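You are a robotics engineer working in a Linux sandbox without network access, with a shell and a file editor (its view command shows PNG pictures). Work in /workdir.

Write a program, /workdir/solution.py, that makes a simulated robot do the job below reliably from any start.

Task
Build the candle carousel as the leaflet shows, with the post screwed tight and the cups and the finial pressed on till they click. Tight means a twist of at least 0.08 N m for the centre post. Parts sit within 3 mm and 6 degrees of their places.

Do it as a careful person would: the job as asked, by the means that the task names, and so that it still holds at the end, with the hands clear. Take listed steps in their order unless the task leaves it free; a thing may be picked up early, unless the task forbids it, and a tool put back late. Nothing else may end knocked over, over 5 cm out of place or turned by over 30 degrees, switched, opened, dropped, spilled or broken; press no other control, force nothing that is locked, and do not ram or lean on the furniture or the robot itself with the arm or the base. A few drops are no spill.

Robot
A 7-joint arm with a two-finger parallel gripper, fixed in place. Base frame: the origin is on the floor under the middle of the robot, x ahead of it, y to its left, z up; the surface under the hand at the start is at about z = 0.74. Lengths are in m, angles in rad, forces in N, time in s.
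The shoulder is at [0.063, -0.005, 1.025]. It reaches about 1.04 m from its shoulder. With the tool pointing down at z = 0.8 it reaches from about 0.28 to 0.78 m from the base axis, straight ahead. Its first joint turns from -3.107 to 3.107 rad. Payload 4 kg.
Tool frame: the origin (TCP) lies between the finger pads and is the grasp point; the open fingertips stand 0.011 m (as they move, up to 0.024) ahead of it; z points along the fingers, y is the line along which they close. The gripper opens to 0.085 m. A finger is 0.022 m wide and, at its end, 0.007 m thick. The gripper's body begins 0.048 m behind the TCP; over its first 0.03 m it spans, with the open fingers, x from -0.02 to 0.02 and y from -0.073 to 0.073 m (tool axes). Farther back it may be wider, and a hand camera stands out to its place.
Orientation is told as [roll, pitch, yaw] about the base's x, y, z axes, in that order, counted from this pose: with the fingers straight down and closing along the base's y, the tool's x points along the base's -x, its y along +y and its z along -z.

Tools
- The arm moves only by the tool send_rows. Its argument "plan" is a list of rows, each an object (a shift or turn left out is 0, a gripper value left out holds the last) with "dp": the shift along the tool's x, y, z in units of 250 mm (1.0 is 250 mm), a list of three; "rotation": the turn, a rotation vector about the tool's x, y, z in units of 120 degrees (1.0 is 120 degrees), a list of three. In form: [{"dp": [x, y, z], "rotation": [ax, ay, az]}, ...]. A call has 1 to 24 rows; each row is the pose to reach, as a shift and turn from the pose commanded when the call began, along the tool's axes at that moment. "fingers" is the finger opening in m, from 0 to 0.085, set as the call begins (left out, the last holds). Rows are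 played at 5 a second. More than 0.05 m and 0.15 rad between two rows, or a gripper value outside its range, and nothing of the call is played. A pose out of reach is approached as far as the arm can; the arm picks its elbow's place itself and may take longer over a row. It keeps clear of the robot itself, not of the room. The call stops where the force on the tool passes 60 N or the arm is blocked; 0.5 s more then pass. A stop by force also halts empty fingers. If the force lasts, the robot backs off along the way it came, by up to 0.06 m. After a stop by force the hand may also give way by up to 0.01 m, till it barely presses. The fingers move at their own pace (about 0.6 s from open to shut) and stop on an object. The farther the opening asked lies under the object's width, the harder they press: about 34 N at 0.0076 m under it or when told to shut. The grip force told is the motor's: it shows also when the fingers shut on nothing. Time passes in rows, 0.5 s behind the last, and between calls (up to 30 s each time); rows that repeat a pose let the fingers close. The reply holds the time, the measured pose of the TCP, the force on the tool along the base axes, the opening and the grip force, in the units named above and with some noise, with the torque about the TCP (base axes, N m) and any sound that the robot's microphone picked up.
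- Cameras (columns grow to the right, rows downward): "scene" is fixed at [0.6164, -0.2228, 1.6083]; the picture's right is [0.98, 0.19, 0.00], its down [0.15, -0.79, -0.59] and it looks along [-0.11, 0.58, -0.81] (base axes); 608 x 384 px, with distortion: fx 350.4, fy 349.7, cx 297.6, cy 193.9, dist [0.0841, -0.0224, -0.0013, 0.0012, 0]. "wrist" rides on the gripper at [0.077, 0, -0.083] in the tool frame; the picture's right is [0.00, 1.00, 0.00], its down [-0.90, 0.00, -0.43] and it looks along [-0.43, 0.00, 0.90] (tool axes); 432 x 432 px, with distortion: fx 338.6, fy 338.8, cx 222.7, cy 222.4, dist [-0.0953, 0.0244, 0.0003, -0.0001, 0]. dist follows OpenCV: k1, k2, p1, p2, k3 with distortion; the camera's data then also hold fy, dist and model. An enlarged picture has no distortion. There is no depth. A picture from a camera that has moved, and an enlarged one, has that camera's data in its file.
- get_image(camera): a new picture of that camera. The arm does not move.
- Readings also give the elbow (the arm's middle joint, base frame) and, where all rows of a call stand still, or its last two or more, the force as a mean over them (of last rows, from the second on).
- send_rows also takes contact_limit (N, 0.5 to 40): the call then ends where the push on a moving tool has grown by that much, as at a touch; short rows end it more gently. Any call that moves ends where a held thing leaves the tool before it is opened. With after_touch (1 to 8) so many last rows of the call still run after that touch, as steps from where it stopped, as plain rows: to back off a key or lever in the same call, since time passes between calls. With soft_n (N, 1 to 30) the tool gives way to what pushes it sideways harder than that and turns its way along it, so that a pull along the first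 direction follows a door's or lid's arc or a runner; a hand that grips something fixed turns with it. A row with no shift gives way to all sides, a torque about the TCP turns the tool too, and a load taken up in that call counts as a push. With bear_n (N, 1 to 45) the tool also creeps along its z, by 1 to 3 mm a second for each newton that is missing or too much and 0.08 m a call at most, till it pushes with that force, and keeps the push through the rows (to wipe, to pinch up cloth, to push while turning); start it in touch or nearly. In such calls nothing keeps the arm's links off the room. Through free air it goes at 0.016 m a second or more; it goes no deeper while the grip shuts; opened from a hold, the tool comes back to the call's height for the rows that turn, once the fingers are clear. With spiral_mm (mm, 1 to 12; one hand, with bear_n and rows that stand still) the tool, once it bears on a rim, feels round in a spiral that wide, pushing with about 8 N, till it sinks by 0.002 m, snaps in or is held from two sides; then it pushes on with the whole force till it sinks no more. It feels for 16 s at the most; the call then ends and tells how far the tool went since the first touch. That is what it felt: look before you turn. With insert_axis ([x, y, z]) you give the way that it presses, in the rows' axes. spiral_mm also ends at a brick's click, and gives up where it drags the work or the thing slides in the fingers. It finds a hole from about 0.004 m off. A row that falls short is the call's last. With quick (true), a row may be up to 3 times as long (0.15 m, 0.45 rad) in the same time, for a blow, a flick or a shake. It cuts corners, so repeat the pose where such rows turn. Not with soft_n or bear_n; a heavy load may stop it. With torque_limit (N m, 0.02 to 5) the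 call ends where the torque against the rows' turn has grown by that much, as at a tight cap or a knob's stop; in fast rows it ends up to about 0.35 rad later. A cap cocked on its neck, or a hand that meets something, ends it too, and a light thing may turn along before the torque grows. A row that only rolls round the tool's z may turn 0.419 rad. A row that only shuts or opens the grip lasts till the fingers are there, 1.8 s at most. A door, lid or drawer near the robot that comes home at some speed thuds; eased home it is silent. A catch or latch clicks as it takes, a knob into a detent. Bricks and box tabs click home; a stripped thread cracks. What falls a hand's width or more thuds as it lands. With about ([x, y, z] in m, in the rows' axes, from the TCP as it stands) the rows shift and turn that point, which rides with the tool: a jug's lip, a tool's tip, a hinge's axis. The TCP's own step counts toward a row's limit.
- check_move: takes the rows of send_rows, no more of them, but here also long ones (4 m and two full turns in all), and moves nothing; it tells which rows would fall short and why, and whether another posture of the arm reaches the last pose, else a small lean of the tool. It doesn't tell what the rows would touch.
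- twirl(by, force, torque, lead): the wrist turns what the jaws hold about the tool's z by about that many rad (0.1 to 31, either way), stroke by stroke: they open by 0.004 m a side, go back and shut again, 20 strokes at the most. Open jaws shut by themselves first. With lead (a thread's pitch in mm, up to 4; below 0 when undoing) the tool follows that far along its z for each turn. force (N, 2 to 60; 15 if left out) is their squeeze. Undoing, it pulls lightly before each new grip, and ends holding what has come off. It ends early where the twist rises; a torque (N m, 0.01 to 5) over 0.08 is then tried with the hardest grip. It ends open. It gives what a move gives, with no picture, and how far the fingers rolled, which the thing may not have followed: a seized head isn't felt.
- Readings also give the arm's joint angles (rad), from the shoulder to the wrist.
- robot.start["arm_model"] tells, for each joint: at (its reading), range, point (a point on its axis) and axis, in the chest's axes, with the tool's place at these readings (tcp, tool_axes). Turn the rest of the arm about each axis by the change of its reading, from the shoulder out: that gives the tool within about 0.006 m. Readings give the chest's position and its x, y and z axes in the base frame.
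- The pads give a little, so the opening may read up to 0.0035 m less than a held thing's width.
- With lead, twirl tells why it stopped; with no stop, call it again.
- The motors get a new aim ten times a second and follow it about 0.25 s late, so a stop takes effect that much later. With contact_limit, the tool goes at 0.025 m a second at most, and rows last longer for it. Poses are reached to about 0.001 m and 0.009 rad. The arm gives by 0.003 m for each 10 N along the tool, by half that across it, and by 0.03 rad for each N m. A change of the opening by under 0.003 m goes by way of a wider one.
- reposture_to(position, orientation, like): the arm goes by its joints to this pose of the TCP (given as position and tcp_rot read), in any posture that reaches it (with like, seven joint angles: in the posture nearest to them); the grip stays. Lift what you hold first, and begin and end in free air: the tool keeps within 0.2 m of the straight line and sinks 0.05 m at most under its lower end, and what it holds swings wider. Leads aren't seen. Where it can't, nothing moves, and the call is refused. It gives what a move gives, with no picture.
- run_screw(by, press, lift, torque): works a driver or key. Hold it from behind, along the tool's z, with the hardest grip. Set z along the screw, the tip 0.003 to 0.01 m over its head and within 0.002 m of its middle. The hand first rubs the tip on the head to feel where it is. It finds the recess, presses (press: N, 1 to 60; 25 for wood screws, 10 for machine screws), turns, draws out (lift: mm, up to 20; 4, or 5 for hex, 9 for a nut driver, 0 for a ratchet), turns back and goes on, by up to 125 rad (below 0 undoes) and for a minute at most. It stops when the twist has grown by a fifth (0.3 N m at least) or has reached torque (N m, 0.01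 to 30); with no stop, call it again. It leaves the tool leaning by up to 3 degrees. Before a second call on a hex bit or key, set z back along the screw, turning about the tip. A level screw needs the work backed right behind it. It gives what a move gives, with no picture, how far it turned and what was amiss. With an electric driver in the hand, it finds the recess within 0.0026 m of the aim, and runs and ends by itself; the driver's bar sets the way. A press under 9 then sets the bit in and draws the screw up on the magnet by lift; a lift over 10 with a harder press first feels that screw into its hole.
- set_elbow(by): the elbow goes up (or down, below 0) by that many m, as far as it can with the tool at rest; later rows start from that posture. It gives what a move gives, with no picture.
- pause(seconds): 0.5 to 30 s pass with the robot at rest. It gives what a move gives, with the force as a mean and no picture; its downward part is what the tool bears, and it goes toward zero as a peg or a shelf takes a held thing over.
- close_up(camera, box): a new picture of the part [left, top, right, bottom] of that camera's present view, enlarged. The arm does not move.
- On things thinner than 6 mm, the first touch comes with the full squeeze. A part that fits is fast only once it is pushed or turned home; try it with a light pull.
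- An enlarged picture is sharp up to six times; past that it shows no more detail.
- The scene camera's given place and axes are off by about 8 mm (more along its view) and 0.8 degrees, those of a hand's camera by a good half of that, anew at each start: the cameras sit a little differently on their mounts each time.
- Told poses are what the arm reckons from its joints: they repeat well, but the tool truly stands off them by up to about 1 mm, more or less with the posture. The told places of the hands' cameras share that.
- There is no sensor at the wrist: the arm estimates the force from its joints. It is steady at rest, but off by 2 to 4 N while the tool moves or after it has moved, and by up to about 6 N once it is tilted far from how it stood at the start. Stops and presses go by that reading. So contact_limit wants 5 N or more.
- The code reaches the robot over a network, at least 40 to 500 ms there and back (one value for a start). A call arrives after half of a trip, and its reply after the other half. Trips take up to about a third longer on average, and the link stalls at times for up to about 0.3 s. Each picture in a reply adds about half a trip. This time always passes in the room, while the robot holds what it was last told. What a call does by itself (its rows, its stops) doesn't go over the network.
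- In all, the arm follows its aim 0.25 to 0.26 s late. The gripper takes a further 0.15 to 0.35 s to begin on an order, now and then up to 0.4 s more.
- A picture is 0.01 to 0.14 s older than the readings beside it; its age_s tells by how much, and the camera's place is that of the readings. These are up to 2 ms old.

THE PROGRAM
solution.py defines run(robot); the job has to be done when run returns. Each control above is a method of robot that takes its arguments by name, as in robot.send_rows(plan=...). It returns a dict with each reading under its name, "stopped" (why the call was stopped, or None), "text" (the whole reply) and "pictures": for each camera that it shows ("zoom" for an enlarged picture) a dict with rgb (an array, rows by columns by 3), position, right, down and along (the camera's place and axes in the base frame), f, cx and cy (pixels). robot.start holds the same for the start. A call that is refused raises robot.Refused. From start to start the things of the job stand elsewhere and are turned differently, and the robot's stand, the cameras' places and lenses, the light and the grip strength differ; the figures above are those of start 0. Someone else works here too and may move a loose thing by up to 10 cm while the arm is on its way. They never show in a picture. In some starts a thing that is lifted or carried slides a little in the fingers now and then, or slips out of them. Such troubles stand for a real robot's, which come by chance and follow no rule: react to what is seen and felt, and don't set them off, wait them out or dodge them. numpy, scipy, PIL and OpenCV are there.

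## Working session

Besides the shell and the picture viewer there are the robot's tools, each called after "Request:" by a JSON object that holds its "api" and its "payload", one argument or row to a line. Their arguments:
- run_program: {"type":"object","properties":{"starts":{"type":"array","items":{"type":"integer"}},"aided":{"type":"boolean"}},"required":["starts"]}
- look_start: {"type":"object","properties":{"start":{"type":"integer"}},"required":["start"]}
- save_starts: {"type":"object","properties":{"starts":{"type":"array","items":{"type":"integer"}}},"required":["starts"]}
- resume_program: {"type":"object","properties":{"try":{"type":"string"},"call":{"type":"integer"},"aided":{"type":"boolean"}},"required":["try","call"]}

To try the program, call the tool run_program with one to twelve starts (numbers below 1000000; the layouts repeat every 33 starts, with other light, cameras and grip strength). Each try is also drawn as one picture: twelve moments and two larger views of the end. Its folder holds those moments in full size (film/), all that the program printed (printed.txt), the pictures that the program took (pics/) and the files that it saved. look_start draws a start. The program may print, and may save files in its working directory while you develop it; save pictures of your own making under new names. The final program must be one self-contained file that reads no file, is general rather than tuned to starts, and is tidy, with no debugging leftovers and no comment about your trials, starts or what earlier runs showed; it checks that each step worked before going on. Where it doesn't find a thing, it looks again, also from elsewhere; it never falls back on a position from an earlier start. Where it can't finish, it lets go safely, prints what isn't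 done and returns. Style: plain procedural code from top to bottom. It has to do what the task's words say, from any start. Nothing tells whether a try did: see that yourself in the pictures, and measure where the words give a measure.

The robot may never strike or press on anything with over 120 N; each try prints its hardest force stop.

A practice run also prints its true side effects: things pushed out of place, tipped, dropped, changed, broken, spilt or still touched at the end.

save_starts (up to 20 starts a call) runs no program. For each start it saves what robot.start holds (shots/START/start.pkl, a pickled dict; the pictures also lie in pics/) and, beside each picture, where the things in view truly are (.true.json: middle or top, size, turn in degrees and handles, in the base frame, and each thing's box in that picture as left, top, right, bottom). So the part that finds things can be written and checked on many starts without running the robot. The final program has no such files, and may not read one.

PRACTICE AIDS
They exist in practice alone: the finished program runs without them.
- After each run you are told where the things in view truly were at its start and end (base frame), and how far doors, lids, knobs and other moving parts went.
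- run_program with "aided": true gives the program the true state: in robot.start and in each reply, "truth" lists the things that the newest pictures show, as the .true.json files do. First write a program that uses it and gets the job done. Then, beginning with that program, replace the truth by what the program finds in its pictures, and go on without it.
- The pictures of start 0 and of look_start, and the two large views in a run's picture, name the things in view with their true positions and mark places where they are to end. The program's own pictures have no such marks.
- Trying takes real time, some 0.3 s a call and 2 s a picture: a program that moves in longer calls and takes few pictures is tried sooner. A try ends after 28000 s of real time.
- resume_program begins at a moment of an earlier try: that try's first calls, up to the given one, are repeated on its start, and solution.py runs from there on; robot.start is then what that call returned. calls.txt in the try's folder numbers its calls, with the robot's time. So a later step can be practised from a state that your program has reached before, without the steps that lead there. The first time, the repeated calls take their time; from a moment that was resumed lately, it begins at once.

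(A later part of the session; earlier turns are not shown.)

```bash
cd /workdir; cat dev/src/1_head.py dev/src/2_vision.py
```

```text
"""Build the candle carousel: post, three cups, three tealights, fan, finial, three drops.

The hand camera surveys the table and is calibrated on the carousel's foot. Each part is found by
its colour, measured by fitting its outline, measured again in the hand, put in its place under a
force limit, and looked at once more when the fingers are clear.
"""
import cv2
import numpy as np
from scipy.ndimage import gaussian_filter1d
from scipy.optimize import least_squares
from scipy.spatial.transform import Rotation

TABLE = 0.74
UP = np.array([0.0, 0.0, 1.0])
THIRD = 2 * np.pi / 3

SHOULDER = np.array([0.06, 0.0, 1.025])
UPPER_ARM, FOREARM, HAND_LENGTH = 0.4208, 0.3143, 0.3095
REACH = 0.72
WIDE_OPEN = 0.085
WRIST_DRUMS = np.array([[(0, -0.2), (0.038, -0.104)], [(0, -0.36), (0.047, -0.15)]])
FINGERS_DOWN = np.diag([-1.0, 1.0, -1.0])
LENS = np.array([0.077, 0.0, -0.083])
LENS_AXES = Rotation.from_euler('zy', (np.pi / 2, -0.445)).as_matrix()

# Turned shapes as (radius, height) in mm, from the bottom round to the top.
PROFILES = {
    'foot': [(86, 0), (86, 13), (84, 15), (0, 15)],
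    'stud': [(3, 15), (3, 25.2), (2, 28), (0, 28)],
    'peg': [(3.95, 15), (3.95, 23), (3, 24), (0, 24)],
    'post': [(0, 0), (12.6, 0), (12.6, 26), (6, 32), (6, 114), (2, 118), (2, 138), (1.2, 140), (0, 140)],
    'cup': [(0, 0), (13, 0), (13, 13.5), (22.47, 13.5), (22.47, 24), (20.27, 24)],
    'tealight': [(0, 0), (18, 0), (19, 1), (19, 18), (0, 18)],
    'wax': [(18.37, 17.8), (0, 17.8)],
    'tin': [(0, 0), (18, 0)],
    'fan': [(8, 9), (8, 36), (3, 36), (3, 43), (2, 44), (0, 44)],
    'ring': [(4.4, 6), (8, 6), (8, 10), (4.4, 10), (4.4, 6)],
    'finial': [(0, 0), (9, 0), (10, 10), (9.6, 16.8), (6.4, 26.2), (0.8, 36), (0, 36)],
    'drop': [(0, 0), (0.7, 0), (3, 9), (3.5, 16), (3.5, 44), (7.17, 48), (7.17, 59), (4, 63), (0, 63)],
    'head': [(3.5, 28), (3.5, 44), (7.17, 48), (7.17, 59), (4, 63), (0, 63)],
}
BLADE = np.array([(10, 2.7, 9), (62.1, 19.4, 15.9), (68.1, -0.2, 8), (62, -19.8, 0.2), (10, -2.8, 7)]) / 1000
PEG_CIRCLE, RING_CIRCLE = 0.056, 0.086

# count: pieces in the kit; stock: a part's height over the table as it is supplied;
# width: across the grip; gape: finger opening round it; tips: height of the fingertips on it;
# seat: its height when built in; travel: its way from first touch down to the seat;
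# lying: its slant when it has fallen over; holds: where it may be taken then, as (height, width).
PARTS = {
    'foot': dict(count=1, colour='white', radius=0.086, height=0.028, stock=0.0),
    'fan': dict(count=1, colour='brass', radius=0.094, height=0.044, stock=0.0205, width=0.016, gape=0.034,
                tips=0.016, seat=0.1355, travel=0.0205, lying=0.3, holds=[(0.028, 0.016)]),
    'post': dict(count=1, colour='brass', radius=0.013, height=0.140, stock=0.012, width=0.012, gape=0.034,
                 tips=0.081, seat=0.016, travel=0.012, lying=1.64, holds=[(0.055, 0.012), (0.09, 0.012)]),
    'cup': dict(count=3, colour='brass', radius=0.0225, height=0.024, stock=0.0, width=0.045, gape=0.060,
                tips=0.009, seat=0.016, travel=0.008, lying=1.4, holds=[(0.018, 0.045)]),
    'tealight': dict(count=3, colour='red', radius=0.019, height=0.018, stock=0.0, width=0.038, gape=0.053,
                     tips=0.009, seat=0.032, travel=0.008, lying=1.57, holds=[(0.012, 0.038)]),
    'drop': dict(count=3, colour='teal', radius=0.007, height=0.063, stock=0.006, width=0.0144, gape=0.030,
                 tips=0.0505, seat=0.098, travel=0.0475, lying=1.465, holds=[(0.054, 0.0144), (0.028, 0.007)]),
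    'finial': dict(count=1, colour='orange', radius=0.010, height=0.036, stock=0.0, width=0.0196, gape=0.036,
                   tips=0.004, seat=0.1715, travel=0.008, lying=1.63, holds=[(0.0125, 0.0196)]),
}
ORDER = ('post', 'cup', 'tealight', 'fan', 'finial', 'drop')
TRIES_PER_STEP = 7

# All that is known at the moment: readings, the commanded pose, the camera's error, the things.
world = {}


# ---------------------------------------------------------------- geometry

def turn(vector):
    return Rotation.from_rotvec(vector).as_matrix()


def turn_vector(matrix):
    return Rotation.from_matrix(matrix).as_rotvec()


def unit(vector):
    return vector / (np.linalg.norm(vector, axis=-1, keepdims=True) + 1e-15)


def wrap(angle, period=2 * np.pi):
    return (angle + period / 2) % period - period / 2


def level(angle):
    return np.array([np.cos(angle), np.sin(angle), 0.0])


def bearing(p):
    return np.arctan2(p[1] - SHOULDER[1], p[0] - SHOULDER[0])


def apart(p, q):
    return np.hypot(p[0] - q[0], p[1] - q[1])


def yaw_of(R):
    return np.arctan2(R[1, 0] - R[0, 1], R[0, 0] + R[1, 1])


def slant_of(R):
    return np.arccos(np.clip(R[2, 2], -1, 1))


def shortest_turn(a, b):
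    """The least rotation that takes direction a to direction b."""
    axis = np.cross(a, b)
    return turn(unit(axis) * np.arctan2(np.linalg.norm(axis), a @ b))


def hand_axes(heading, tilt):
    """Tool axes with the camera's side toward heading, and the fingers tilted toward that side."""
    return turn(UP * (heading + np.pi)) @ FINGERS_DOWN @ turn([0, tilt, 0])


def heading_of(R):
    return np.arctan2(R[1, 1], R[0, 1]) + np.pi / 2


def new_thing(kind, p, R=np.eye(3)):
    """A thing is 'sure' as long as there is no doubt about what it stands on and which way up."""
    return dict(kind=kind, p=np.array(p, float), R=np.array(R), sure=True)


def point_on(thing, height):
    return thing['p'] + thing['R'][:, 2] * height


def middle_of(thing):
    return point_on(thing, PARTS[thing['kind']]['height'] / 2)


def nudged(thing, by=np.zeros(3), twist=np.zeros(3), pivot=0.0):
    """The thing, shifted, and turned about the point of its axis at the pivot's height."""
    R = turn(twist) @ thing['R']
    return dict(thing, p=point_on(thing, pivot) + by - R[:, 2] * pivot, R=R)


def size_of(kind):
    """Radius of a ball round the part's middle that holds it."""
    return np.hypot(PARTS[kind]['radius'], PARTS[kind]['height'] / 2)


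def solids(shape):
    """The turned solids of a shape, as (profile, offset)."""
    names = [(shape, np.zeros(3))]
    if shape == 'foot':
        names += [('stud', np.zeros(3))] + [('peg', PEG_CIRCLE * level(k * THIRD)) for k in range(3)]
    if shape == 'fan':
        names += [('ring', RING_CIRCLE * level(k * THIRD)) for k in range(3)]
    return [(np.array(PROFILES[name]) / 1000, offset) for name, offset in names]


def plates(shape):
    return [BLADE @ turn(UP * (k + 0.5) * THIRD / 2).T for k in range(6)] if shape == 'fan' else []


def circle(radius, height, count):
    angles = np.arange(count) * 2 * np.pi / count
    return np.c_[radius * np.cos(angles), radius * np.sin(angles), np.full(count, height)]


def line(a, b, step):
    count = max(1, int(np.linalg.norm(b - a) / step))
    return a + (b - a) * (np.arange(count)[:, None] + 0.5) / count


def skin(kind):
    """Points on a part's surface, in its own frame."""
    if kind not in world['skins']:
        points = [line(a, b, 0.01) for plate in plates(kind) for a, b in zip(plate, plate[1:])] + plates(kind)
        for profile, offset in solids(kind):
            for a, b in zip(profile, profile[1:]):
                for radius, height in np.linspace(a, b, 1 + int(np.linalg.norm(b - a) / 0.012), endpoint=False):
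                    points.append(circle(radius, height, 4 + int(radius * 500)) + offset)
        world['skins'][kind] = np.vstack(points)
    return world['skins'][kind]


def surface(thing):
    return skin(thing['kind']) @ thing['R'].T + thing['p']


def floor_of(thing):
    return surface(thing)[:, 2].min()


def fallen(thing):
    return slant_of(thing['R']) > 0.6


def fingertip(opening):
    """How far the fingertips stand ahead of the TCP."""
    return 0.011 + 0.93 * (np.sqrt(0.05715 ** 2 - (opening / 2 - 0.005) ** 2) - 0.043)


def hand_boxes(opening):
    """The half of the hand on the tool's +y side, as boxes (low corner, high corner)."""
    half, tip = opening / 2, fingertip(opening)
    return np.array([
        [(-0.011, half, tip - 0.038), (0.011, half + 0.0075, tip)],
        [(-0.008, half, tip - 0.038), (0.008, half + 0.014, tip - 0.006)],
        [(-0.014, half, tip - 0.056), (0.014, half + 0.033, tip - 0.038)],
        [(-0.019, half / 2, -0.085), (0.019, 0.063 + half / 4, tip - 0.056)],
        [(-0.014, -0.042, -0.105), (0.014, 0.042, -0.048)],
        [(-0.054, -0.017, -0.122), (-0.030, 0.017, -0.084)],
        [(0.066, -0.014, -0.118), (0.100, 0.014, -0.082)],
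        [(0.030, -0.006, -0.128), (0.070, 0.006, -0.104)],
        [(0.030, -0.047, -0.166), (0.079, 0.047, -0.140)]])




def hand_corners(R, opening):
    """The corners of the hand's boxes about the TCP, indexed by box, side and corner."""
    return np.array([[[(x, side * y, z) for x in box[:, 0] for y in box[:, 1] for z in box[:, 2]]
                      for side in (1, -1)] for box in hand_boxes(opening)]) @ R.T
# ---------------------------------------------------------------- pictures

def corrected(view):
    """Sets a hand camera view's true place from its told place and the calibration."""
    p, R = view['told']
    view['p'], view['R'] = p + R @ world['lens error'][:3], R @ turn(world['lens error'][3:])
    return view


def make_view(picture):
    u, _, vt = np.linalg.svd(np.column_stack([picture['right'], picture['down'], picture['along']]))
    p, R = np.array(picture['position']), u @ vt
    rgb = picture['rgb'].astype(np.float32)
    return dict(told=(p, R), p=p, R=R, f=picture['f'], centre=np.array([picture['cx'], picture['cy']]),
                rgb=rgb, colours=colours(rgb))


def colours(rgb):
    """A mask for each material, by the ratios of red and blue to green."""
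    smooth = cv2.GaussianBlur(rgb, (0, 0), 0.7) + 4
    red, blue = np.log(smooth[..., 0] / smooth[..., 1]), np.log(smooth[..., 2] / smooth[..., 1])
    table = (blue - red > 0.16) & (blue > 0.05) & (red > -0.4)
    table_light = np.median(smooth[..., 1][table]) if table.sum() > 500 else 80
    grey = (np.abs(red - 0.03) < 0.11) & (blue > -0.22) & (blue < 0.08) & ~table
    return dict(table=table, grey=grey,
                white=grey & (smooth[..., 1] > 1.35 * table_light),
                brass=(blue < -0.36) & (red < -0.75 * blue),
                orange=(blue < -0.3) & (red > 0.3) & (red > 0.1 - 0.26 * blue) & (red < 0.1 - blue),
                red=(red > 0.42) & (blue > -0.4 * red),
                teal=(red < -0.3) & (blue < -0.33 * red))


def project(view, points):
    local = (points - view['p']) @ view['R']
    return view['centre'] + view['f'] * local[..., :2] / np.maximum(local[..., 2:], 0.005)


def back_project(view, pixel, z):
    ray = view['R'] @ np.r_[(pixel - view['centre']) / view['f'], 1]
    return view['p'] + ray * (z - view['p'][2]) / min(ray[2], -0.05)


def pixel_size(view, point):
    return max((point - view['p']) @ view['R'][:, 2], 0.03) / view['f']


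def paint(view, bodies):
    """Mask of convex bodies, each given by its corners."""
    mask = np.zeros(view['rgb'].shape[:2], np.uint8)
    for corners in bodies:
        pixels = np.clip(project(view, corners), -3000, 3000)
        cv2.fillConvexPoly(mask, cv2.convexHull(np.round(pixels * 16).astype(np.int32)), 1, shift=4)
    return mask


def grow(mask, pixels):
    size = 2 * int(pixels) + 1
    return cv2.dilate(mask.astype(np.uint8), cv2.getStructuringElement(cv2.MORPH_ELLIPSE, (size, size))) > 0


def tool_pose(view):
    """The tool's pose when a hand camera picture was taken."""
    p, R = view['told']
    return p - R @ LENS_AXES.T @ LENS, R @ LENS_AXES.T


def hand_view(picture, opening):
    view = corrected(make_view(picture))
    p, R = tool_pose(view)
    fingers = p + hand_corners(R, opening)[:3].reshape(-1, 8, 3)
    view.update(tool=(p, R), opening=opening, fingers=grow(paint(view, fingers), view['f'] / 80))
    return view


def look(point=None, radius=0.0):
    """A hand camera picture of the ball round a point, or of the camera's whole view."""
    box = [0, 0, 432, 432]
    p, R = world['p'], world['R']
    if point is not None:
        lens = world['first pictures']['wrist']
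        aim = corrected(dict(told=(p + R @ LENS, R @ LENS_AXES), f=lens['f'],
                             centre=np.array([lens['cx'], lens['cy']])))
        half = np.clip(radius / pixel_size(aim, point), 36, 216)
        u, v = np.clip(project(aim, point), half, 432 - half)
        box = [int(u - half), int(v - half), int(u + half), int(v + half)]
    picture = world['robot'].close_up(camera='wrist', box=box)['pictures']['zoom']
    view = hand_view(picture, world['reading']['width'])
    world['p'], world['R'] = view['tool']
    world['reading error'] += 0.2 * (world['reading']['position'] - world['p'] - world['reading error'])
    return view


def lookup(mask, pixels, outside=False):
    u, v = np.round(np.clip(pixels, -1, 5000)).astype(int).T
    inside = (u >= 0) & (v >= 0) & (u < mask.shape[1]) & (v < mask.shape[0])
    return np.where(inside, mask[v * inside, u * inside], outside).T


# ---------------------------------------------------------------- fitting outlines

def visible_shape(thing):
    """What shows of a thing: a tealight's tin mirrors the table, and the block hides a drop's stem."""
    if thing['kind'] == 'tealight' and abs(thing['R'][2, 2]) > 0.7:
        return 'wax' if thing['R'][2, 2] > 0 else 'tin'
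    if thing['kind'] == 'drop' and thing['p'][2] < TABLE + 0.015 and slant_of(thing['R']) < 0.3:
        return 'head'
    return thing['kind']


def turned_edges(profile, eye, step):
    """Points and tangents on the creases and the contour of a turned solid that face the eye."""
    sides = np.diff(profile, axis=0)
    normals = unit(sides[:, ::-1] * (1, -1))
    distance, toward = np.hypot(eye[0], eye[1]), np.arctan2(eye[1], eye[0])
    edges = []
    for i, (radius, height) in enumerate(profile):
        if radius > 0:
            points = circle(radius, height, int(np.clip(2 * np.pi * radius / step, 6, 140)))
            outward = unit(points * (1, 1, 0))
            sight = np.c_[((eye - points) * outward).sum(1), eye[2] - points[:, 2]]
            faces = normals[max(i - 1, 0):i + 1]
            facing = (sight @ faces.T > 0).sum(1)
            keep = facing >= 1 if faces[0] @ faces[-1] < 0.85 else facing == 1
            edges.append(np.c_[points, np.cross(UP, outward)][keep])
    for (radius, height), (widening, rise) in zip(profile, sides):
        offset = radius + widening / rise * (eye[2] - height) if rise > 0 else np.inf
        if abs(offset) < distance:
            for side in (1, -1):
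                outward = level(toward + side * np.arccos(offset / distance))
                start, along = radius * outward + height * UP, widening * outward + rise * UP
                points = line(start, start + along, step * np.linalg.norm(eye - start) / distance)
                edges.append(np.c_[points, np.tile(unit(along), (len(points), 1))])
    return np.vstack(edges)
< truncated lines 355-427 >
...ers=()):
    """Fits a thing's outline to the edges in the views.

    freedom: how far it may be off along and about the given axes, at the pivot's height on its axis.
    The result has 'match', the share of its outline that lies on edges, and 'spread', its covariance.
    """
    fit = dict(thing, match=0.0, spread=np.eye(6))
    anchor = point_on(thing, pivot)
    whiten = np.kron(np.eye(2), axes.T) / np.array(freedom)[:, None]
    for share in (1, 1, 0.7, 0.5, 0.3, 0.15, 0, 0):
        centre = point_on(fit, pivot)
        rows = [whiten]
        wanted = [-whiten @ np.r_[centre - anchor, turn_vector(fit['R'] @ thing['R'].T)]]
        on_edge = []
        for view in views:
            points, tangents = visible_edges(fit, view, others)
            if len(points) < 6:
                continue
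            points, tangents = points @ fit['R'].T + fit['p'], tangents @ fit['R'].T
            pixels = project(view, points)
            normals = unit(project(view, points + 1e-5 * tangents) - pixels)[:, ::-1] * (-1, 1)
            span = np.clip(round(share * reach / pixel_size(view, middle_of(fit))), 2, 30)
            rgb = view['rgb']
            image = rgb[..., 0] - rgb[..., 1] if visible_shape(fit) == 'wax' else rgb
            distance, weight = nearest_edges(image, pixels, normals, span)
            on_edge.append((weight > 0.35) & (np.abs(distance) < 1.3))
            weight = weight / np.sqrt(1 + (distance / (0.4 * span)) ** 2)
            shift = np.column_stack([((project(view, points + 1e-5 * d) - pixels) * normals).sum(1) / 1e-5
                                     for d in np.eye(3)])
            rows.append(np.c_[shift, np.cross(points - centre, shift)] * weight[:, None])
            wanted.append(distance * weight)
        if not on_edge:
            return dict(fit, match=0.0)
        rows, wanted = np.vstack(rows), np.concatenate(wanted)
        fit['spread'] = np.linalg.inv(rows.T @ rows)
        change = fit['spread'] @ rows.T @ wanted
        fit['R'] = turn(change[3:]) @ fit['R']
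        fit['p'] = centre + change[:3] - fit['R'][:, 2] * pivot
        fit['match'] = np.concatenate(on_edge).mean()
    return fit


def best_fit(guesses, *args, **options):
    """Refines one guess after the other, till one fits beyond doubt, and gives the best."""
    fits = []
    for guess in guesses:
        fits.append(refine(guess, *args, **options))
        if fits[-1]['match'] > 0.85:
            break
    return max(fits, key=lambda fit: fit['match'])


# ---------------------------------------------------------------- finding things

def silhouette(thing, view, shape=None):
    """Mask of a thing's coloured body, without the post's steel needle and a lying tealight's mirroring bottom."""
    shape = shape or visible_shape(thing)
    bodies = plates(shape)
    for profile, offset in solids(shape):
        profile = profile[profile[:, 1] < 0.12]
        bodies += [np.vstack([circle(*a, 20), circle(*b, 20)]) + offset for a, b in zip(profile, profile[1:])]
    mask = paint(view, [body @ thing['R'].T + thing['p'] for body in bodies])
    if shape == 'tealight' == visible_shape(thing) and (view['p'] - thing['p']) @ thing['R'][:, 2] < 0:
        mask[silhouette(thing, view, 'tin') > 0] = 0
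    return mask


def best_overlap(thing, view, evidence, reach):
    """Slides a thing's silhouette over a colour mask: the best score and the shift in pixels."""
    if visible_shape(thing) == 'tin':
        evidence = evidence * ~view['colours']['red']
    size = pixel_size(view, middle_of(thing))
    rim = int(np.clip(0.006 / size, 2, 12))
    half = int(min(1.4 * size_of(thing['kind']) / size, 330)) + rim
    corner = np.round(project(view, middle_of(thing))) - half
    patch = dict(view, centre=view['centre'] - corner, rgb=np.empty((2 * half + 1, 2 * half + 1, 0)))
    inside = silhouette(thing, patch) > 0
    border = grow(inside, rim) & ~inside
    kernel = inside / max(inside.sum(), 1) - 0.7 * border / max(border.sum(), 1)
    reach = int(reach) + 1
    move = np.c_[np.eye(2), reach - corner]
    window = cv2.warpAffine(evidence, move, (2 * (half + reach) + 1,) * 2, borderValue=0.4)
    _, score, _, at = cv2.minMaxLoc(cv2.matchTemplate(window, kernel.astype(np.float32), cv2.TM_CCORR))
    return score, np.array(at) - reach


def bare_tin(view):
    """Mask of the grey patches on the bare table that are small enough to be a fallen tealight's tin."""
    grey = view['colours']['grey'] & ~view['fingers']
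    for foot in built('foot'):
        grey &= ~grow(silhouette(foot, view), 0.003 / pixel_size(view, foot['p']) + 1)
    grey = cv2.morphologyEx(grey.astype(np.uint8), cv2.MORPH_OPEN, np.ones((3, 3)))
    count, labels, stats, centres = cv2.connectedComponentsWithStats(grey)
    tin = np.zeros(grey.shape, bool)
    for k in range(1, count):
        size, patch = pixel_size(view, back_project(view, centres[k], TABLE)), labels == k
        if 0.0001 < stats[k, 4] * size ** 2 < 0.0025:
            tin |= patch & (view['colours']['table'][grow(patch, 0.008 / size + 1) & ~patch].mean() > 0.35)
    return tin


def colour_evidence(kind, view, known, upright=True):
    """1 where the view has the kind's colour, 0 where not, 0.4 where something else is in the way."""
    evidence = view['colours'][PARTS[kind]['colour']].astype(np.float32)
    if kind == 'tealight' and not upright:
        evidence[bare_tin(view)] = 1
    blocked = view['fingers'] | (kind == 'foot') & (view['colours']['brass'] | view['colours']['red'])
    evidence[blocked] = np.maximum(evidence[blocked], 0.4)
    if world['leaflet'] is not None:
        evidence[paint(view, [leaflet_face(2, 2)]) > 0] = 0
    for other in known:
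        if other['kind'] != 'foot':
            covered = grow(silhouette(other, view, other['kind']), 0.002 / pixel_size(view, other['p']) + 1)
            alike = {PARTS[kind]['colour'], PARTS[other['kind']]['colour']} <= {'brass', 'orange'}
            evidence[covered] = 0.4 if alike or other['kind'] == kind else np.maximum(evidence[covered], 0.4)
    return evidence


def slide_onto(thing, view, evidence, reach):
    """The thing, moved level to where its silhouette covers the evidence best."""
    for pixels in (reach, 5):
        score, shift = best_overlap(thing, view, evidence, pixels)
        middle = middle_of(thing)
        moved = back_project(view, project(view, middle) + shift, middle[2]) - middle
        thing = dict(thing, p=thing['p'] + moved, score=score)
        if score < 0.35:
            break
    return thing


def attitudes(kind, slants):
    """Axes of a part at the given slants, turned every way that makes a difference."""
    spins = np.arange(12) * THIRD / 12 if kind == 'fan' else [0]
    return [turn(slant * level(way)) @ turn(UP * spin) for slant in slants for spin in spins
            for way in np.linspace(0, 2 * np.pi, 1 + int((30 - len(spins)) * np.sin(slant)), endpoint=False)]


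def standing_poses(kind):
    """The ways a part stands as it is supplied, as (height over the table, axes)."""
    return [(PARTS[kind]['stock'], R) for R in attitudes(kind, [0])]


def fallen_poses(kind):
    lying = PARTS[kind]['lying']
    slants = {'fan': [0, lying], 'post': [0, lying], 'cup': [0.96, np.pi], 'tealight': [lying, np.pi]}.get(kind, [lying])
    return [(-floor_of(new_thing(kind, np.zeros(3), R)), R) for R in attitudes(kind, slants)]


def peg_yaw(foot, view):
    """The foot's turn, from where the circle of its pegs is not white."""
    pixels = project(view, foot['p'] + circle(PEG_CIRCLE, 0.02, 360))
    dark = 1.0 * lookup(~view['colours']['white'] & ~view['fingers'], pixels)
    marks = dark + lookup(view['colours']['brass'], pixels)
    return np.radians(gaussian_filter1d(marks.reshape(3, 120).sum(0), 3, mode='wrap').argmax())


def find(kind, view, known, poses, upright=True):
    """All the things of a kind that a view shows besides the known ones, the best first."""
    evidence, sway = colour_evidence(kind, view, known, upright), 0.005 if upright else 0.05
    _, _, stats, centres = cv2.connectedComponentsWithStats(grow(evidence > 0.5, 2).astype(np.uint8))
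    found = []
    for (_, _, wide, tall, area), centre in zip(stats[1:], centres[1:]):
        spot = back_project(view, centre, TABLE + 0.02)
        size = pixel_size(view, spot)
        if apart(spot, SHOULDER) > 1.05 or area * size ** 2 < 0.6 * PARTS[kind]['radius'] ** 2:
            continue
        guesses = []
        for height, R in poses:
            to_middle = R[:, 2] * PARTS[kind]['height'] / 2
            p = back_project(view, centre, TABLE + height + to_middle[2]) - to_middle
            guesses.append(slide_onto(new_thing(kind, p, R), view, evidence, min(max(wide, tall) / 2 + 4, 100)))
        guesses = sorted((g for g in guesses if g['score'] > 0.42), key=lambda g: -g['score'])[:3]
        if kind == 'foot':
            guesses = [dict(g, R=turn(UP * peg_yaw(g, view))) for g in guesses]
        fits = [refine(g, [view], [0.01, 0.01, sway / 10, sway, sway, 0.2], reach=max(0.003, size_of(kind) / 15),
                       others=known) for g in guesses]
        for fit in fits:
            fit['score'] = best_overlap(fit, view, evidence, 0)[0]
        fits = [fit for fit in fits if fit['score'] > 0.45 and fit['match'] > 0.45]
        found += sorted(fits, key=merit_of)[-1:]
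    return sorted(found, key=merit_of, reverse=True)


def merit_of(fit):
    return fit['score'] + fit['match']


def leaflet_face(across, up):
    """A grid of points on the leaflet's sloping face."""
    foot, facing = world['leaflet']
    return np.array([foot + a * level(facing + np.pi / 2) + s * (0.134 * level(facing) + 0.265 * UP)
                     for a in np.linspace(-0.225, 0.225, across) for s in np.linspace(0, 1, up)])


def table_grid():
    x, y = np.meshgrid(np.arange(-0.4, 1.2, 0.01), np.arange(-1.1, 1.1, 0.01))
    return np.dstack([x, y, np.full_like(x, TABLE)])


def table_map(views, colour):
    """For each table cell: how many views show it, and how many show it in that colour."""
    grid = table_grid()
    seen = [lookup(~view['fingers'], project(view, grid)) for view in views]
    hits = [lookup(view['colours'][colour] & ~view['fingers'], project(view, grid)) for view in views]
    return np.sum(seen, 0), np.sum(hits, 0)


def find_leaflet(views):
    """The middle of the leaflet's lower edge and the way it slopes: white, with table on three sides."""
    seen, white = table_map(views, 'white')
    white = (white / np.maximum(seen, 1)).astype(np.float32)
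    table = (table_map(views, 'table')[1] > 0).astype(np.float32)
    offsets = np.dstack(np.meshgrid(*[np.arange(-30, 31) * 0.01] * 2))
    grid = table_grid()
    best, leaflet = 2.3, None
    for facing in np.radians(np.arange(-120, 120, 2)):
        back, aside = offsets @ level(facing)[:2], np.abs(offsets @ level(facing + np.pi / 2)[:2])
        zones = [(white, (back > 0) & (back < 0.04) & (aside < 0.21)),
                 (table, (back < 0) & (back > -0.03) & (aside < 0.21)),
                 (table, (back > 0) & (back < 0.04) & (aside > 0.22) & (aside < 0.27))]
        score = sum(cv2.filter2D(mask, -1, zone.astype(np.float32) / zone.sum()) for mask, zone in zones)
        if score.max() > best:
            best, leaflet = score.max(), (grid.reshape(-1, 3)[score.argmax()], facing)
    return leaflet


def over_foot(thing):
    reach = PARTS['foot']['radius'] + min(PARTS[thing['kind']]['radius'], 0.018)
    return any(apart(thing['p'], foot['p']) < reach for foot in built('foot'))


def find_more(views):
    """Adds the missing parts that the views show to the loose ones: as supplied, or else fallen."""
    for kind in missing():
        known = all_but(None)
        taken = [other['p'] for other in known if other['kind'] == kind] + world['empty spots']
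        fits = []
        for upright in (True, False) if world['built'] else (True,):
            poses = standing_poses(kind) if upright else fallen_poses(kind)
            fits += [dict(fit, sure=upright and not over_foot(fit))
                     for view in views for fit in find(kind, view, known, poses, upright)
                     if all(apart(fit['p'], spot) > 0.02 for spot in taken)]
            if fits and max(map(merit_of, fits)) > 1.4:
                break
        world['loose'] += sorted(fits, key=merit_of)[-1:]


def crossing(views, pixels, near):
    """Where the lines of sight through one pixel of each view meet."""
    rays = [unit(back_project(view, pixel, TABLE) - view['p']) for view, pixel in zip(views, pixels)]
    across = [np.eye(3) - np.outer(ray, ray) for ray in rays] + [0.002 * np.eye(3)]
    return np.linalg.solve(sum(across), sum(a @ p for a, p in zip(across, [view['p'] for view in views] + [near])))


def patch_near(evidence, pixel, span):
    """The middle of the colour patch that is both large and near a pixel; None if there is none."""
    count, _, stats, centres = cv2.connectedComponentsWithStats(grow(evidence > 0.5, 3).astype(np.uint8))
    weights = stats[1:, 4] / span ** 2 * np.exp(-(np.linalg.norm(centres[1:] - pixel, axis=1) / (2 * span)) ** 2)
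    return centres[1 + weights.argmax()] if count > 1 and weights.max() > 0.04 else None


def locate(thing, views):
    """A part's whole pose, whichever way it lies, from several views of the place where it is thought to be."""
    kind, known, middle = thing['kind'], all_but(thing), middle_of(thing)
    sights = []
    for view in views:
        evidence = colour_evidence(kind, view, known, False)
        pixel = patch_near(evidence, project(view, middle), size_of(kind) / pixel_size(view, middle))
        sights += [] if pixel is None else [(view, evidence, pixel)]
    if not sights:
        return dict(thing, match=0.0, score=0.0)
    views, evidences, pixels = zip(*sights)
    middle = crossing(views, pixels, middle)

    def overlaid(guess, reach):
        scores, shifts = zip(*(best_overlap(guess, view, evidence, reach / pixel_size(view, middle))
                               for view, evidence in zip(views, evidences)))
        at = middle_of(guess)
        moved = crossing(views, [project(view, at) + by for view, by in zip(views, shifts)], at) - at
        return dict(nudged(guess, moved * (reach > 0)), score=np.mean(scores))

    guesses = [overlaid(new_thing(kind, (middle[0], middle[1], TABLE + PARTS[kind]['stock'])), 0.005)]
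    for slant in np.arange(0, 0.8, 0.25) if kind == 'fan' else np.linspace(0, np.pi, 13):
        turned = [overlaid(new_thing(kind, middle - R[:, 2] * PARTS[kind]['height'] / 2, R), size_of(kind) / 2)
                  for R in attitudes(kind, [slant])]
        guesses += sorted(turned, key=lambda guess: -guess['score'])[:3]
    fits = [refine(guess, views, [0.01, 0.01, 0.01, 0.2, 0.2, 0.2], reach=max(0.003, size_of(kind) / 10), others=known)
            for guess in guesses if guess['score'] > max(other['score'] for other in guesses) - 0.3]
    return max((overlaid(fit, 0) for fit in fits), key=merit_of)
```

```bash
cd /workdir; sed -n 130,210p dev/src/2_vision.py; cat dev/src/3_motion.py
```

```text
                start, along = radius * outward + height * UP, widening * outward + rise * UP
                points = line(start, start + along, step * np.linalg.norm(eye - start) / distance)
                edges.append(np.c_[points, np.tile(unit(along), (len(points), 1))])
    return np.vstack(edges)


def hidden_by(shape, points, eye):
    """Which points the shape hides from the eye, all in the shape's frame."""
    rays = unit(eye - points)
    hidden = np.zeros(len(points), bool)
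    steps = np.r_[np.geomspace(0.0004, 0.02, 20), np.arange(0.023, 0.2, 0.004)]
    for profile, offset in solids(shape):
        along = (points - offset)[:, None] + rays[:, None] * steps[:, None]
        radius, height = np.hypot(along[..., 0], along[..., 1]), along[..., 2]
        inside = np.zeros(radius.shape, bool)
        for (r0, h0), (r1, h1) in zip(profile, profile[1:]):
            if h0 != h1:
                wall = r0 + (r1 - r0) * (height - h0) / (h1 - h0) - 1e-5 * np.sign(h1 - h0)
                inside ^= ((h0 > height) != (h1 > height)) & (radius < wall)
        hidden |= inside.any(1)
    for plate in plates(shape):
        normal = unit(np.cross(plate[1] - plate[0], plate[3] - plate[0]))
        reach = (plate[0] - points) @ normal / (rays @ normal + 1e-12)
        hit = points + rays * reach[:, None]
        sides = [np.cross(b - a, hit - a) @ normal > 0 for a, b in zip(plate, np.roll(plate, -1, 0))]
        hidden |= (reach > 0.003) & np.all(sides, 0)
    return hidden


def hidden_by_hand(view, points):
    p, R = view['tool']
    local, eye = (points - p) @ R, (view['p'] - p) @ R
    hidden = np.zeros(len(points), bool)
    for box in hand_boxes(view['opening'])[:4] + [(-0.001, 0.0003, -0.001), (0.001, 0.001, 0.001)]:
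        for side in (1, -1):
            cuts = (box[:, None] * (1, side, 1) - local) / (eye - local + 1e-12)
            hidden |= np.maximum(cuts.min(0).max(1), 0) < np.minimum(cuts.max(0).min(1), 1)
    return hidden


def visible_edges(thing, view, others):
    """Edge points and tangents of a thing that the view should show, in the thing's frame."""
    shape, p, R = visible_shape(thing), thing['p'], thing['R']
    eye, step = (view['p'] - p) @ R, 5 * pixel_size(view, middle_of(thing))
    edges = [turned_edges(profile, eye - offset, step) + np.r_[offset, 0, 0, 0] for profile, offset in solids(shape)]
    for plate in plates(shape):
        for a, b in zip(plate, plate[1:]):
            points = line(a, b, 2 * step)
            edges.append(np.c_[points, np.tile(unit(b - a), (len(points), 1))])
    edges = np.vstack(edges)
    points = edges[:, :3] @ R.T + p
    pixels = project(view, points)
    keep = ((pixels > 4) & (pixels < np.array(view['rgb'].shape[1::-1]) - 5)).all(1)
    keep &= ~hidden_by(shape, edges[:, :3], eye) & ~hidden_by_hand(view, points)
    for other in others:
        keep &= ~hidden_by(other['kind'], (points - other['p']) @ other['R'], (view['p'] - other['p']) @ other['R'])
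    return edges[keep, :3], edges[keep, 3:]


def nearest_edges(image, pixels, normals, reach):
    """Distance along each normal to the likeliest edge in the image, and a weight for it."""
    steps = np.arange(-reach - 2, reach + 2.1, 0.5)
    cuts = 0
    for aside in (-1.5, -0.5, 0.5, 1.5):
        at = (pixels + aside * normals[:, ::-1] * (1, -1))[:, None] + steps[:, None] * normals[:, None]
        cuts = cuts + cv2.remap(image, at.astype(np.float32), None, cv2.INTER_LINEAR, borderMode=cv2.BORDER_REPLICATE)
    slope = np.linalg.norm(np.atleast_3d(gaussian_filter1d(cuts / 2, 1.4, axis=1, order=1)), axis=2)
    peak = (slope > np.roll(slope, 1, 1)) & (slope >= np.roll(slope, -1, 1)) & (np.abs(steps) <= reach)
    merit = peak * slope / (slope + 8) * np.exp(-(steps / reach) ** 2)
    rows, best = np.arange(len(pixels)), np.clip(merit.argmax(1), 1, len(steps) - 2)
    before, top, after = slope[rows, best - 1], slope[rows, best], slope[rows, best + 1]
    found = (merit[rows, best] > 0) & (top > 2.5)
    distance = steps[best] + 0.25 * (before - after) / np.minimum(before - 2 * top + after, -1e-6)
    return distance * found, found * top / (top + 6)


def refine(thing, views, freedom, axes=np.eye(3), pivot=0.0, reach=0.003, others=()):
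    """Fits a thing's outline to the edges in the views.

    freedom: how far it may be off along and about the given axes, at the pivot's height on its axis.
    The result has 'match', the share of its outline that lies on edges, and 'spread', its covariance.
# ---------------------------------------------------------------- moving

class Mishap(Exception):
    """A step went wrong and has to be tried anew."""


class BadGrip(Mishap):
    """The held part has to be put back and taken anew."""


def note(reading):
    """Takes in a reply. The commanded pose is not told, so it is tracked from the measured one."""
    p = reading['position'] - world['reading error']
    R = Rotation.from_euler('xyz', reading['tcp_rot']).as_matrix() @ FINGERS_DOWN
    aim, axes = world.get('aim', (p, R))
    shift, twist = p - aim, turn_vector(R @ axes.T)
    shift *= np.where(np.abs(shift) > 0.0012, 1, 0.25)
    twist *= 1 if np.linalg.norm(twist) > 0.014 else 0.25
    world.update(reading=reading, p=p, R=R, aim=(aim + shift, turn(twist) @ axes))
    if any(sound in str(reading.get('heard')) for sound in ('snap', 'click')):
        world['fast'] = True
    dev_reading(reading)  #D
    return reading


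def play(poses, **options):
    """Sends poses as rows; notices when a held part is gone."""
    for first in range(0, len(poses), 24):
        rows = poses[first:first + 24]
        start, axes = world['aim']
        plan = [{'dp': ((p - start) @ axes / 0.25).tolist(), 'rotation': (turn_vector(axes.T @ R) / THIRD).tolist()}
                for p, R in rows]
        reading = world['robot'].send_rows(plan=plan, **options)
        world['aim'] = rows[-1]
        note(reading)
        if world['held'] and (reading['width'] < world['held']['width'] - 0.005 or 'left the tool' in reading['text']):
            lose_part()
        if reading['stopped'] or not reached(*rows[-1], 0.004, 0.02):
            break
    return reading


def reached(p, R, distance, angle):
    return np.linalg.norm(world['p'] - p) < distance and np.linalg.norm(turn_vector(R.T @ world['R'])) < angle


def lose_part():
    kind = world['held']['kind']
    world['held'] = None
    raise Mishap(f'the {kind} slipped out of the fingers')


def straight(p, R, step):
    start, axes = world['aim']
    twist = turn_vector(R @ axes.T)
    count = int(max(np.linalg.norm(p - start) / step, np.linalg.norm(twist) / 0.13)) + 1
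    return [(start + (p - start) * s, turn(twist * s) @ axes) for s in np.arange(1, count + 1) / count]


def move(p, R, step=0.03, **options):
    return play(straight(p, R, step) + [(p, R)], **options)


def shift(by, step=0.02, **options):
    p, R = world['aim']
    return move(p + by, R, max(step, np.linalg.norm(by) / 22), **options)


def lift(height, step=0.015, **options):
    p, R = world['aim']
    rows = thinned([leaned(at, R, at) for at in np.linspace(p, p + height * UP, 60)], step)
    return play(rows + rows[-1:], **options)


def set_fingers(opening):
    return play([world['aim']], fingers=opening)['width']


def centre_over(target, point=np.zeros(3)):
    """Brings a point that rides with the tool over a target, as well as the arm's steps allow."""
    for _ in range(3):
        error = (target - world['p'] - world['R'] @ point) * (1, 1, 0)
        if np.abs(error).max() < 0.00062:
            break
        shift(0.75 * error)
    dev_log('  centred', (target - world['p'] - world['R'] @ point)[:2] * 1e3)  #D


def lined_up(p, R):
    """Whether a pose lies about straight over or under the tool, and is turned like it."""
    return reached(np.r_[p[:2], world['p'][2]], R, 0.02, 0.1)


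def wrist_of(p, R):
    return p - HAND_LENGTH * R[:, 2]


def forearm_to(wrist):
    """The forearm's direction with the elbow up."""
    span = np.linalg.norm(wrist - SHOULDER)
    bend = np.arccos(np.clip((span ** 2 + FOREARM ** 2 - UPPER_ARM ** 2) / (2 * span * FOREARM), -1, 1))
    return turn(bend * level(bearing(wrist) + np.pi / 2)) @ unit(wrist - SHOULDER)


def wrist_angles(p, R):
    """The forearm's twist, the wrist's bend and the hand's roll for a tool pose with the elbow up."""
    wrist = wrist_of(p, R)
    forearm = forearm_to(wrist)
    hinge = unit(np.cross(forearm, R[:, 2]))
    twist, bend = np.arccos(np.clip([hinge @ level(bearing(wrist) + np.pi / 2), forearm @ R[:, 2]], -1, 1))
    return twist, bend, np.arctan2(hinge @ R[:, 0], -hinge @ R[:, 1])


def wrist_roll(p, R, spare=0.0):
    """The last joint's angle for a tool pose; infinite if the arm cannot take the pose."""
    twist, bend, roll = wrist_angles(p, R)
    span = np.linalg.norm(wrist_of(p, R) - SHOULDER)
    possible = 0.27 + spare < span < REACH - spare and 0.25 + 3 * spare < bend < 1.9 - 3 * spare and twist < 2.2
    return roll if possible else np.inf


def raise_elbow():
    """Brings the elbow back up if it has wandered out to one side."""
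    aside = level(bearing(wrist_of(world['p'], world['R'])) + np.pi / 2)
    if abs((world['reading']['elbow'] - SHOULDER) @ aside) > 0.1:
        dev_log('ELBOW', (world['reading']['elbow'] - SHOULDER) @ aside, np.array(world['reading']['joint angles']), world['p'] * 1e3)  #D
        note(world['robot'].set_elbow(by=0.3))
        dev_log('ELBOW now', (world['reading']['elbow'] - SHOULDER) @ aside, np.array(world['reading']['joint angles']), world['p'] * 1e3)  #D


def right_wrist():
    """Takes the arm back to its usual posture if the wrist has flipped over."""
    if world['reading']['joint angles'][5] < 0:
        angle = float(bearing(world['p']))
        note(world['robot'].reposture_to(position=(SHOULDER + 0.42 * level(angle) + 0.1 * UP).tolist(),
                                         orientation=[0, 0, wrap(angle + np.pi)], like=[angle, 0.3, 0, 1.4, 0, 1.4, 0]))
        dev_log('PRINT reposture', np.array(world['reading']['joint angles']))  #D


def leaned(p, R, pivot):
    """The pose, leaned about a pivot as far as it takes to bring it within the arm's span and the wrist's bend."""
    outward = level(bearing(p))
    for _ in range(110):
        wrist = wrist_of(p, R) - SHOULDER
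        too_far = np.linalg.norm(wrist) > REACH or forearm_to(wrist + SHOULDER) @ R[:, 2] < np.cos(1.95)
        if not too_far and np.linalg.norm(wrist) > 0.265 and wrist @ outward > 0.18:
            break
        step = turn(np.cross(UP, outward) * (-0.01 if too_far else 0.01))
        p, R = pivot + step @ (p - pivot), step @ R
    return p, R


def carried(held, p, R):
    """A part, given in the tool's frame, as it stands in the room."""
    return dict(held, p=p + R @ held['p'], R=R @ held['R'])


def in_hand(thing, p, R):
    return dict(thing, p=(thing['p'] - p) @ R, R=R.T @ thing['R'])


def all_but(thing):
    return [other for other in world['built'] + world['loose'] if other is not thing]


def obstacles(without=None):
    """Points on everything that is known to stand on the table."""
    points = [surface(thing) for thing in all_but(without)] + [np.zeros((0, 3))]
    return np.vstack(points + ([leaflet_face(40, 26)] if world['leaflet'] else []))


def clutter(height):
    """Points over the table cells that show something unknown."""
    return table_grid()[world['cover'] == 2] + height * UP


def box_distance(points, boxes):
    outside = np.maximum(np.maximum(boxes[:, None, 0] - points, points - boxes[:, None, 1]), 0)
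    return np.sqrt((outside ** 2).sum(2).min(initial=1.0))


def clearance(p, R, opening, points, held=None):
    """The least distance of some points from the hand and the part in it."""
    local = (points - p) @ R
    local[:, 1] = np.abs(local[:, 1])
    local = local[(np.abs(local - (0.02, 0, -0.16)) < (0.12, 0.11, 0.22)).all(1)]
    radial = np.c_[np.hypot(local[:, 0], local[:, 1]), local[:, 2]]
    room = min(box_distance(local, hand_boxes(opening)), box_distance(radial, WRIST_DRUMS))
    if held:
        part, size = carried(held, p, R), PARTS[held['kind']]
        local = (points - part['p']) @ part['R']
        radial = np.c_[np.hypot(local[:, 0], local[:, 1]), local[:, 2]]
        room = min(room, box_distance(radial, np.array([[(0, 0), (size['radius'], size['height'])]])))
    return room


def thinned(poses, step=0.044):
    """As few of the poses, after the first, as the limits of a row allow."""
    rows = [poses[0]]
    for pose, (p, R) in zip(poses[1:], poses[2:]):
        if np.linalg.norm(p - rows[-1][0]) > step or np.trace(R @ rows[-1][1].T) < 1 + 2 * np.cos(0.135):
            rows.append(pose)
    return rows[1:] + poses[-1:]


def arc(p, R):
    """Poses from here round the robot to a goal, turning the way that keeps the last joint in range.

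    Where the wrist would flip over, the fingers are turned straight down for the middle of the way.
    """
    start, axes = world['aim']
    rolls = world['reading']['joint angles'][6], np.nan_to_num(wrist_roll(p, R), posinf=0)
    first, last = [bearing(at) + roll + wrap(heading_of(pose) - bearing(at) - roll)
                   for at, pose, roll in zip((start, p), (axes, R), rolls)]
    rest = turn_vector(axes.T @ turn(UP * (first - last)) @ R)
    ends = np.array([(apart(at, SHOULDER), bearing(at), at[2]) for at in (start, p)])
    shares = np.linspace(0, 1, 300)
    way = [(SHOULDER * (1, 1, 0) + radius * level(angle) + z * UP, turn(UP * (last - first) * s) @ axes @ turn(rest * s))
           for s, (radius, angle, z) in zip(shares, np.linspace(*ends, len(shares)))]
    if max(wrist_angles(*pose)[0] for pose in way[::3]) < 2.3:
        return way
    dev_log('  righted way')  #D
    return [(at, turn(min(1, 5 * s, 5 - 5 * s) * turn_vector(shortest_turn(pose[:, 2], -UP))) @ pose)
            for s, (at, pose) in zip(shares, way)]


def travel(p, R, **options):
    """Goes to a pose by the lowest way that keeps clear of everything."""
    way = arc(p, R)
    points = np.vstack([obstacles(), clutter(0.035 if world['held'] else 0.11)])
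    opening = max(world['reading']['width'], options.get('fingers', 0))
    for floor in min(way[0][0][2], p[2]) + np.arange(0, 0.4, 0.02):
        over = [(at + max(floor - at[2], 0) * UP, axes) for at, axes in way]
        rows = thinned([leaned(at, axes, at) for at, axes in over])
        if all(clearance(*pose, opening, points, world['held']) > 0.022 for pose in over[:1] + rows):
            break
    up, down = [thinned([leaned(at, a[1], at) for at in np.linspace(a[0], b[0], 60)], 0.035)
                if a[0][2] != b[0][2] else [] for a, b in ((way[0], over[0]), (over[-1], way[-1]))]
    if any(clearance(*pose, options.get('fingers', opening), obstacles()) == 0 for pose in down):
        raise Mishap('there is no room for the hand')
    reading = play(up + rows + down + [leaned(p, R, p)], **options)
    if reading['stopped'] or not reached(*leaned(p, R, p), 0.02, 0.2):
        raise Mishap('the arm did not get where it was sent')
    raise_elbow()


def viewpoint(point, heading, tilt, distance):
    """A tool pose from which the hand camera sees a point clear of the fingers."""
    R = hand_axes(heading, tilt)
    p = point - R @ (LENS + distance * unit(LENS_AXES @ (0, -0.15, 1)))
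    points = np.vstack([obstacles(), clutter(0.11)])
    while clearance(*leaned(p, R, point), WIDE_OPEN, points) < 0.025:
        p = p + 0.02 * unit(p + R @ LENS - point)
    return leaned(p, R, point)
```

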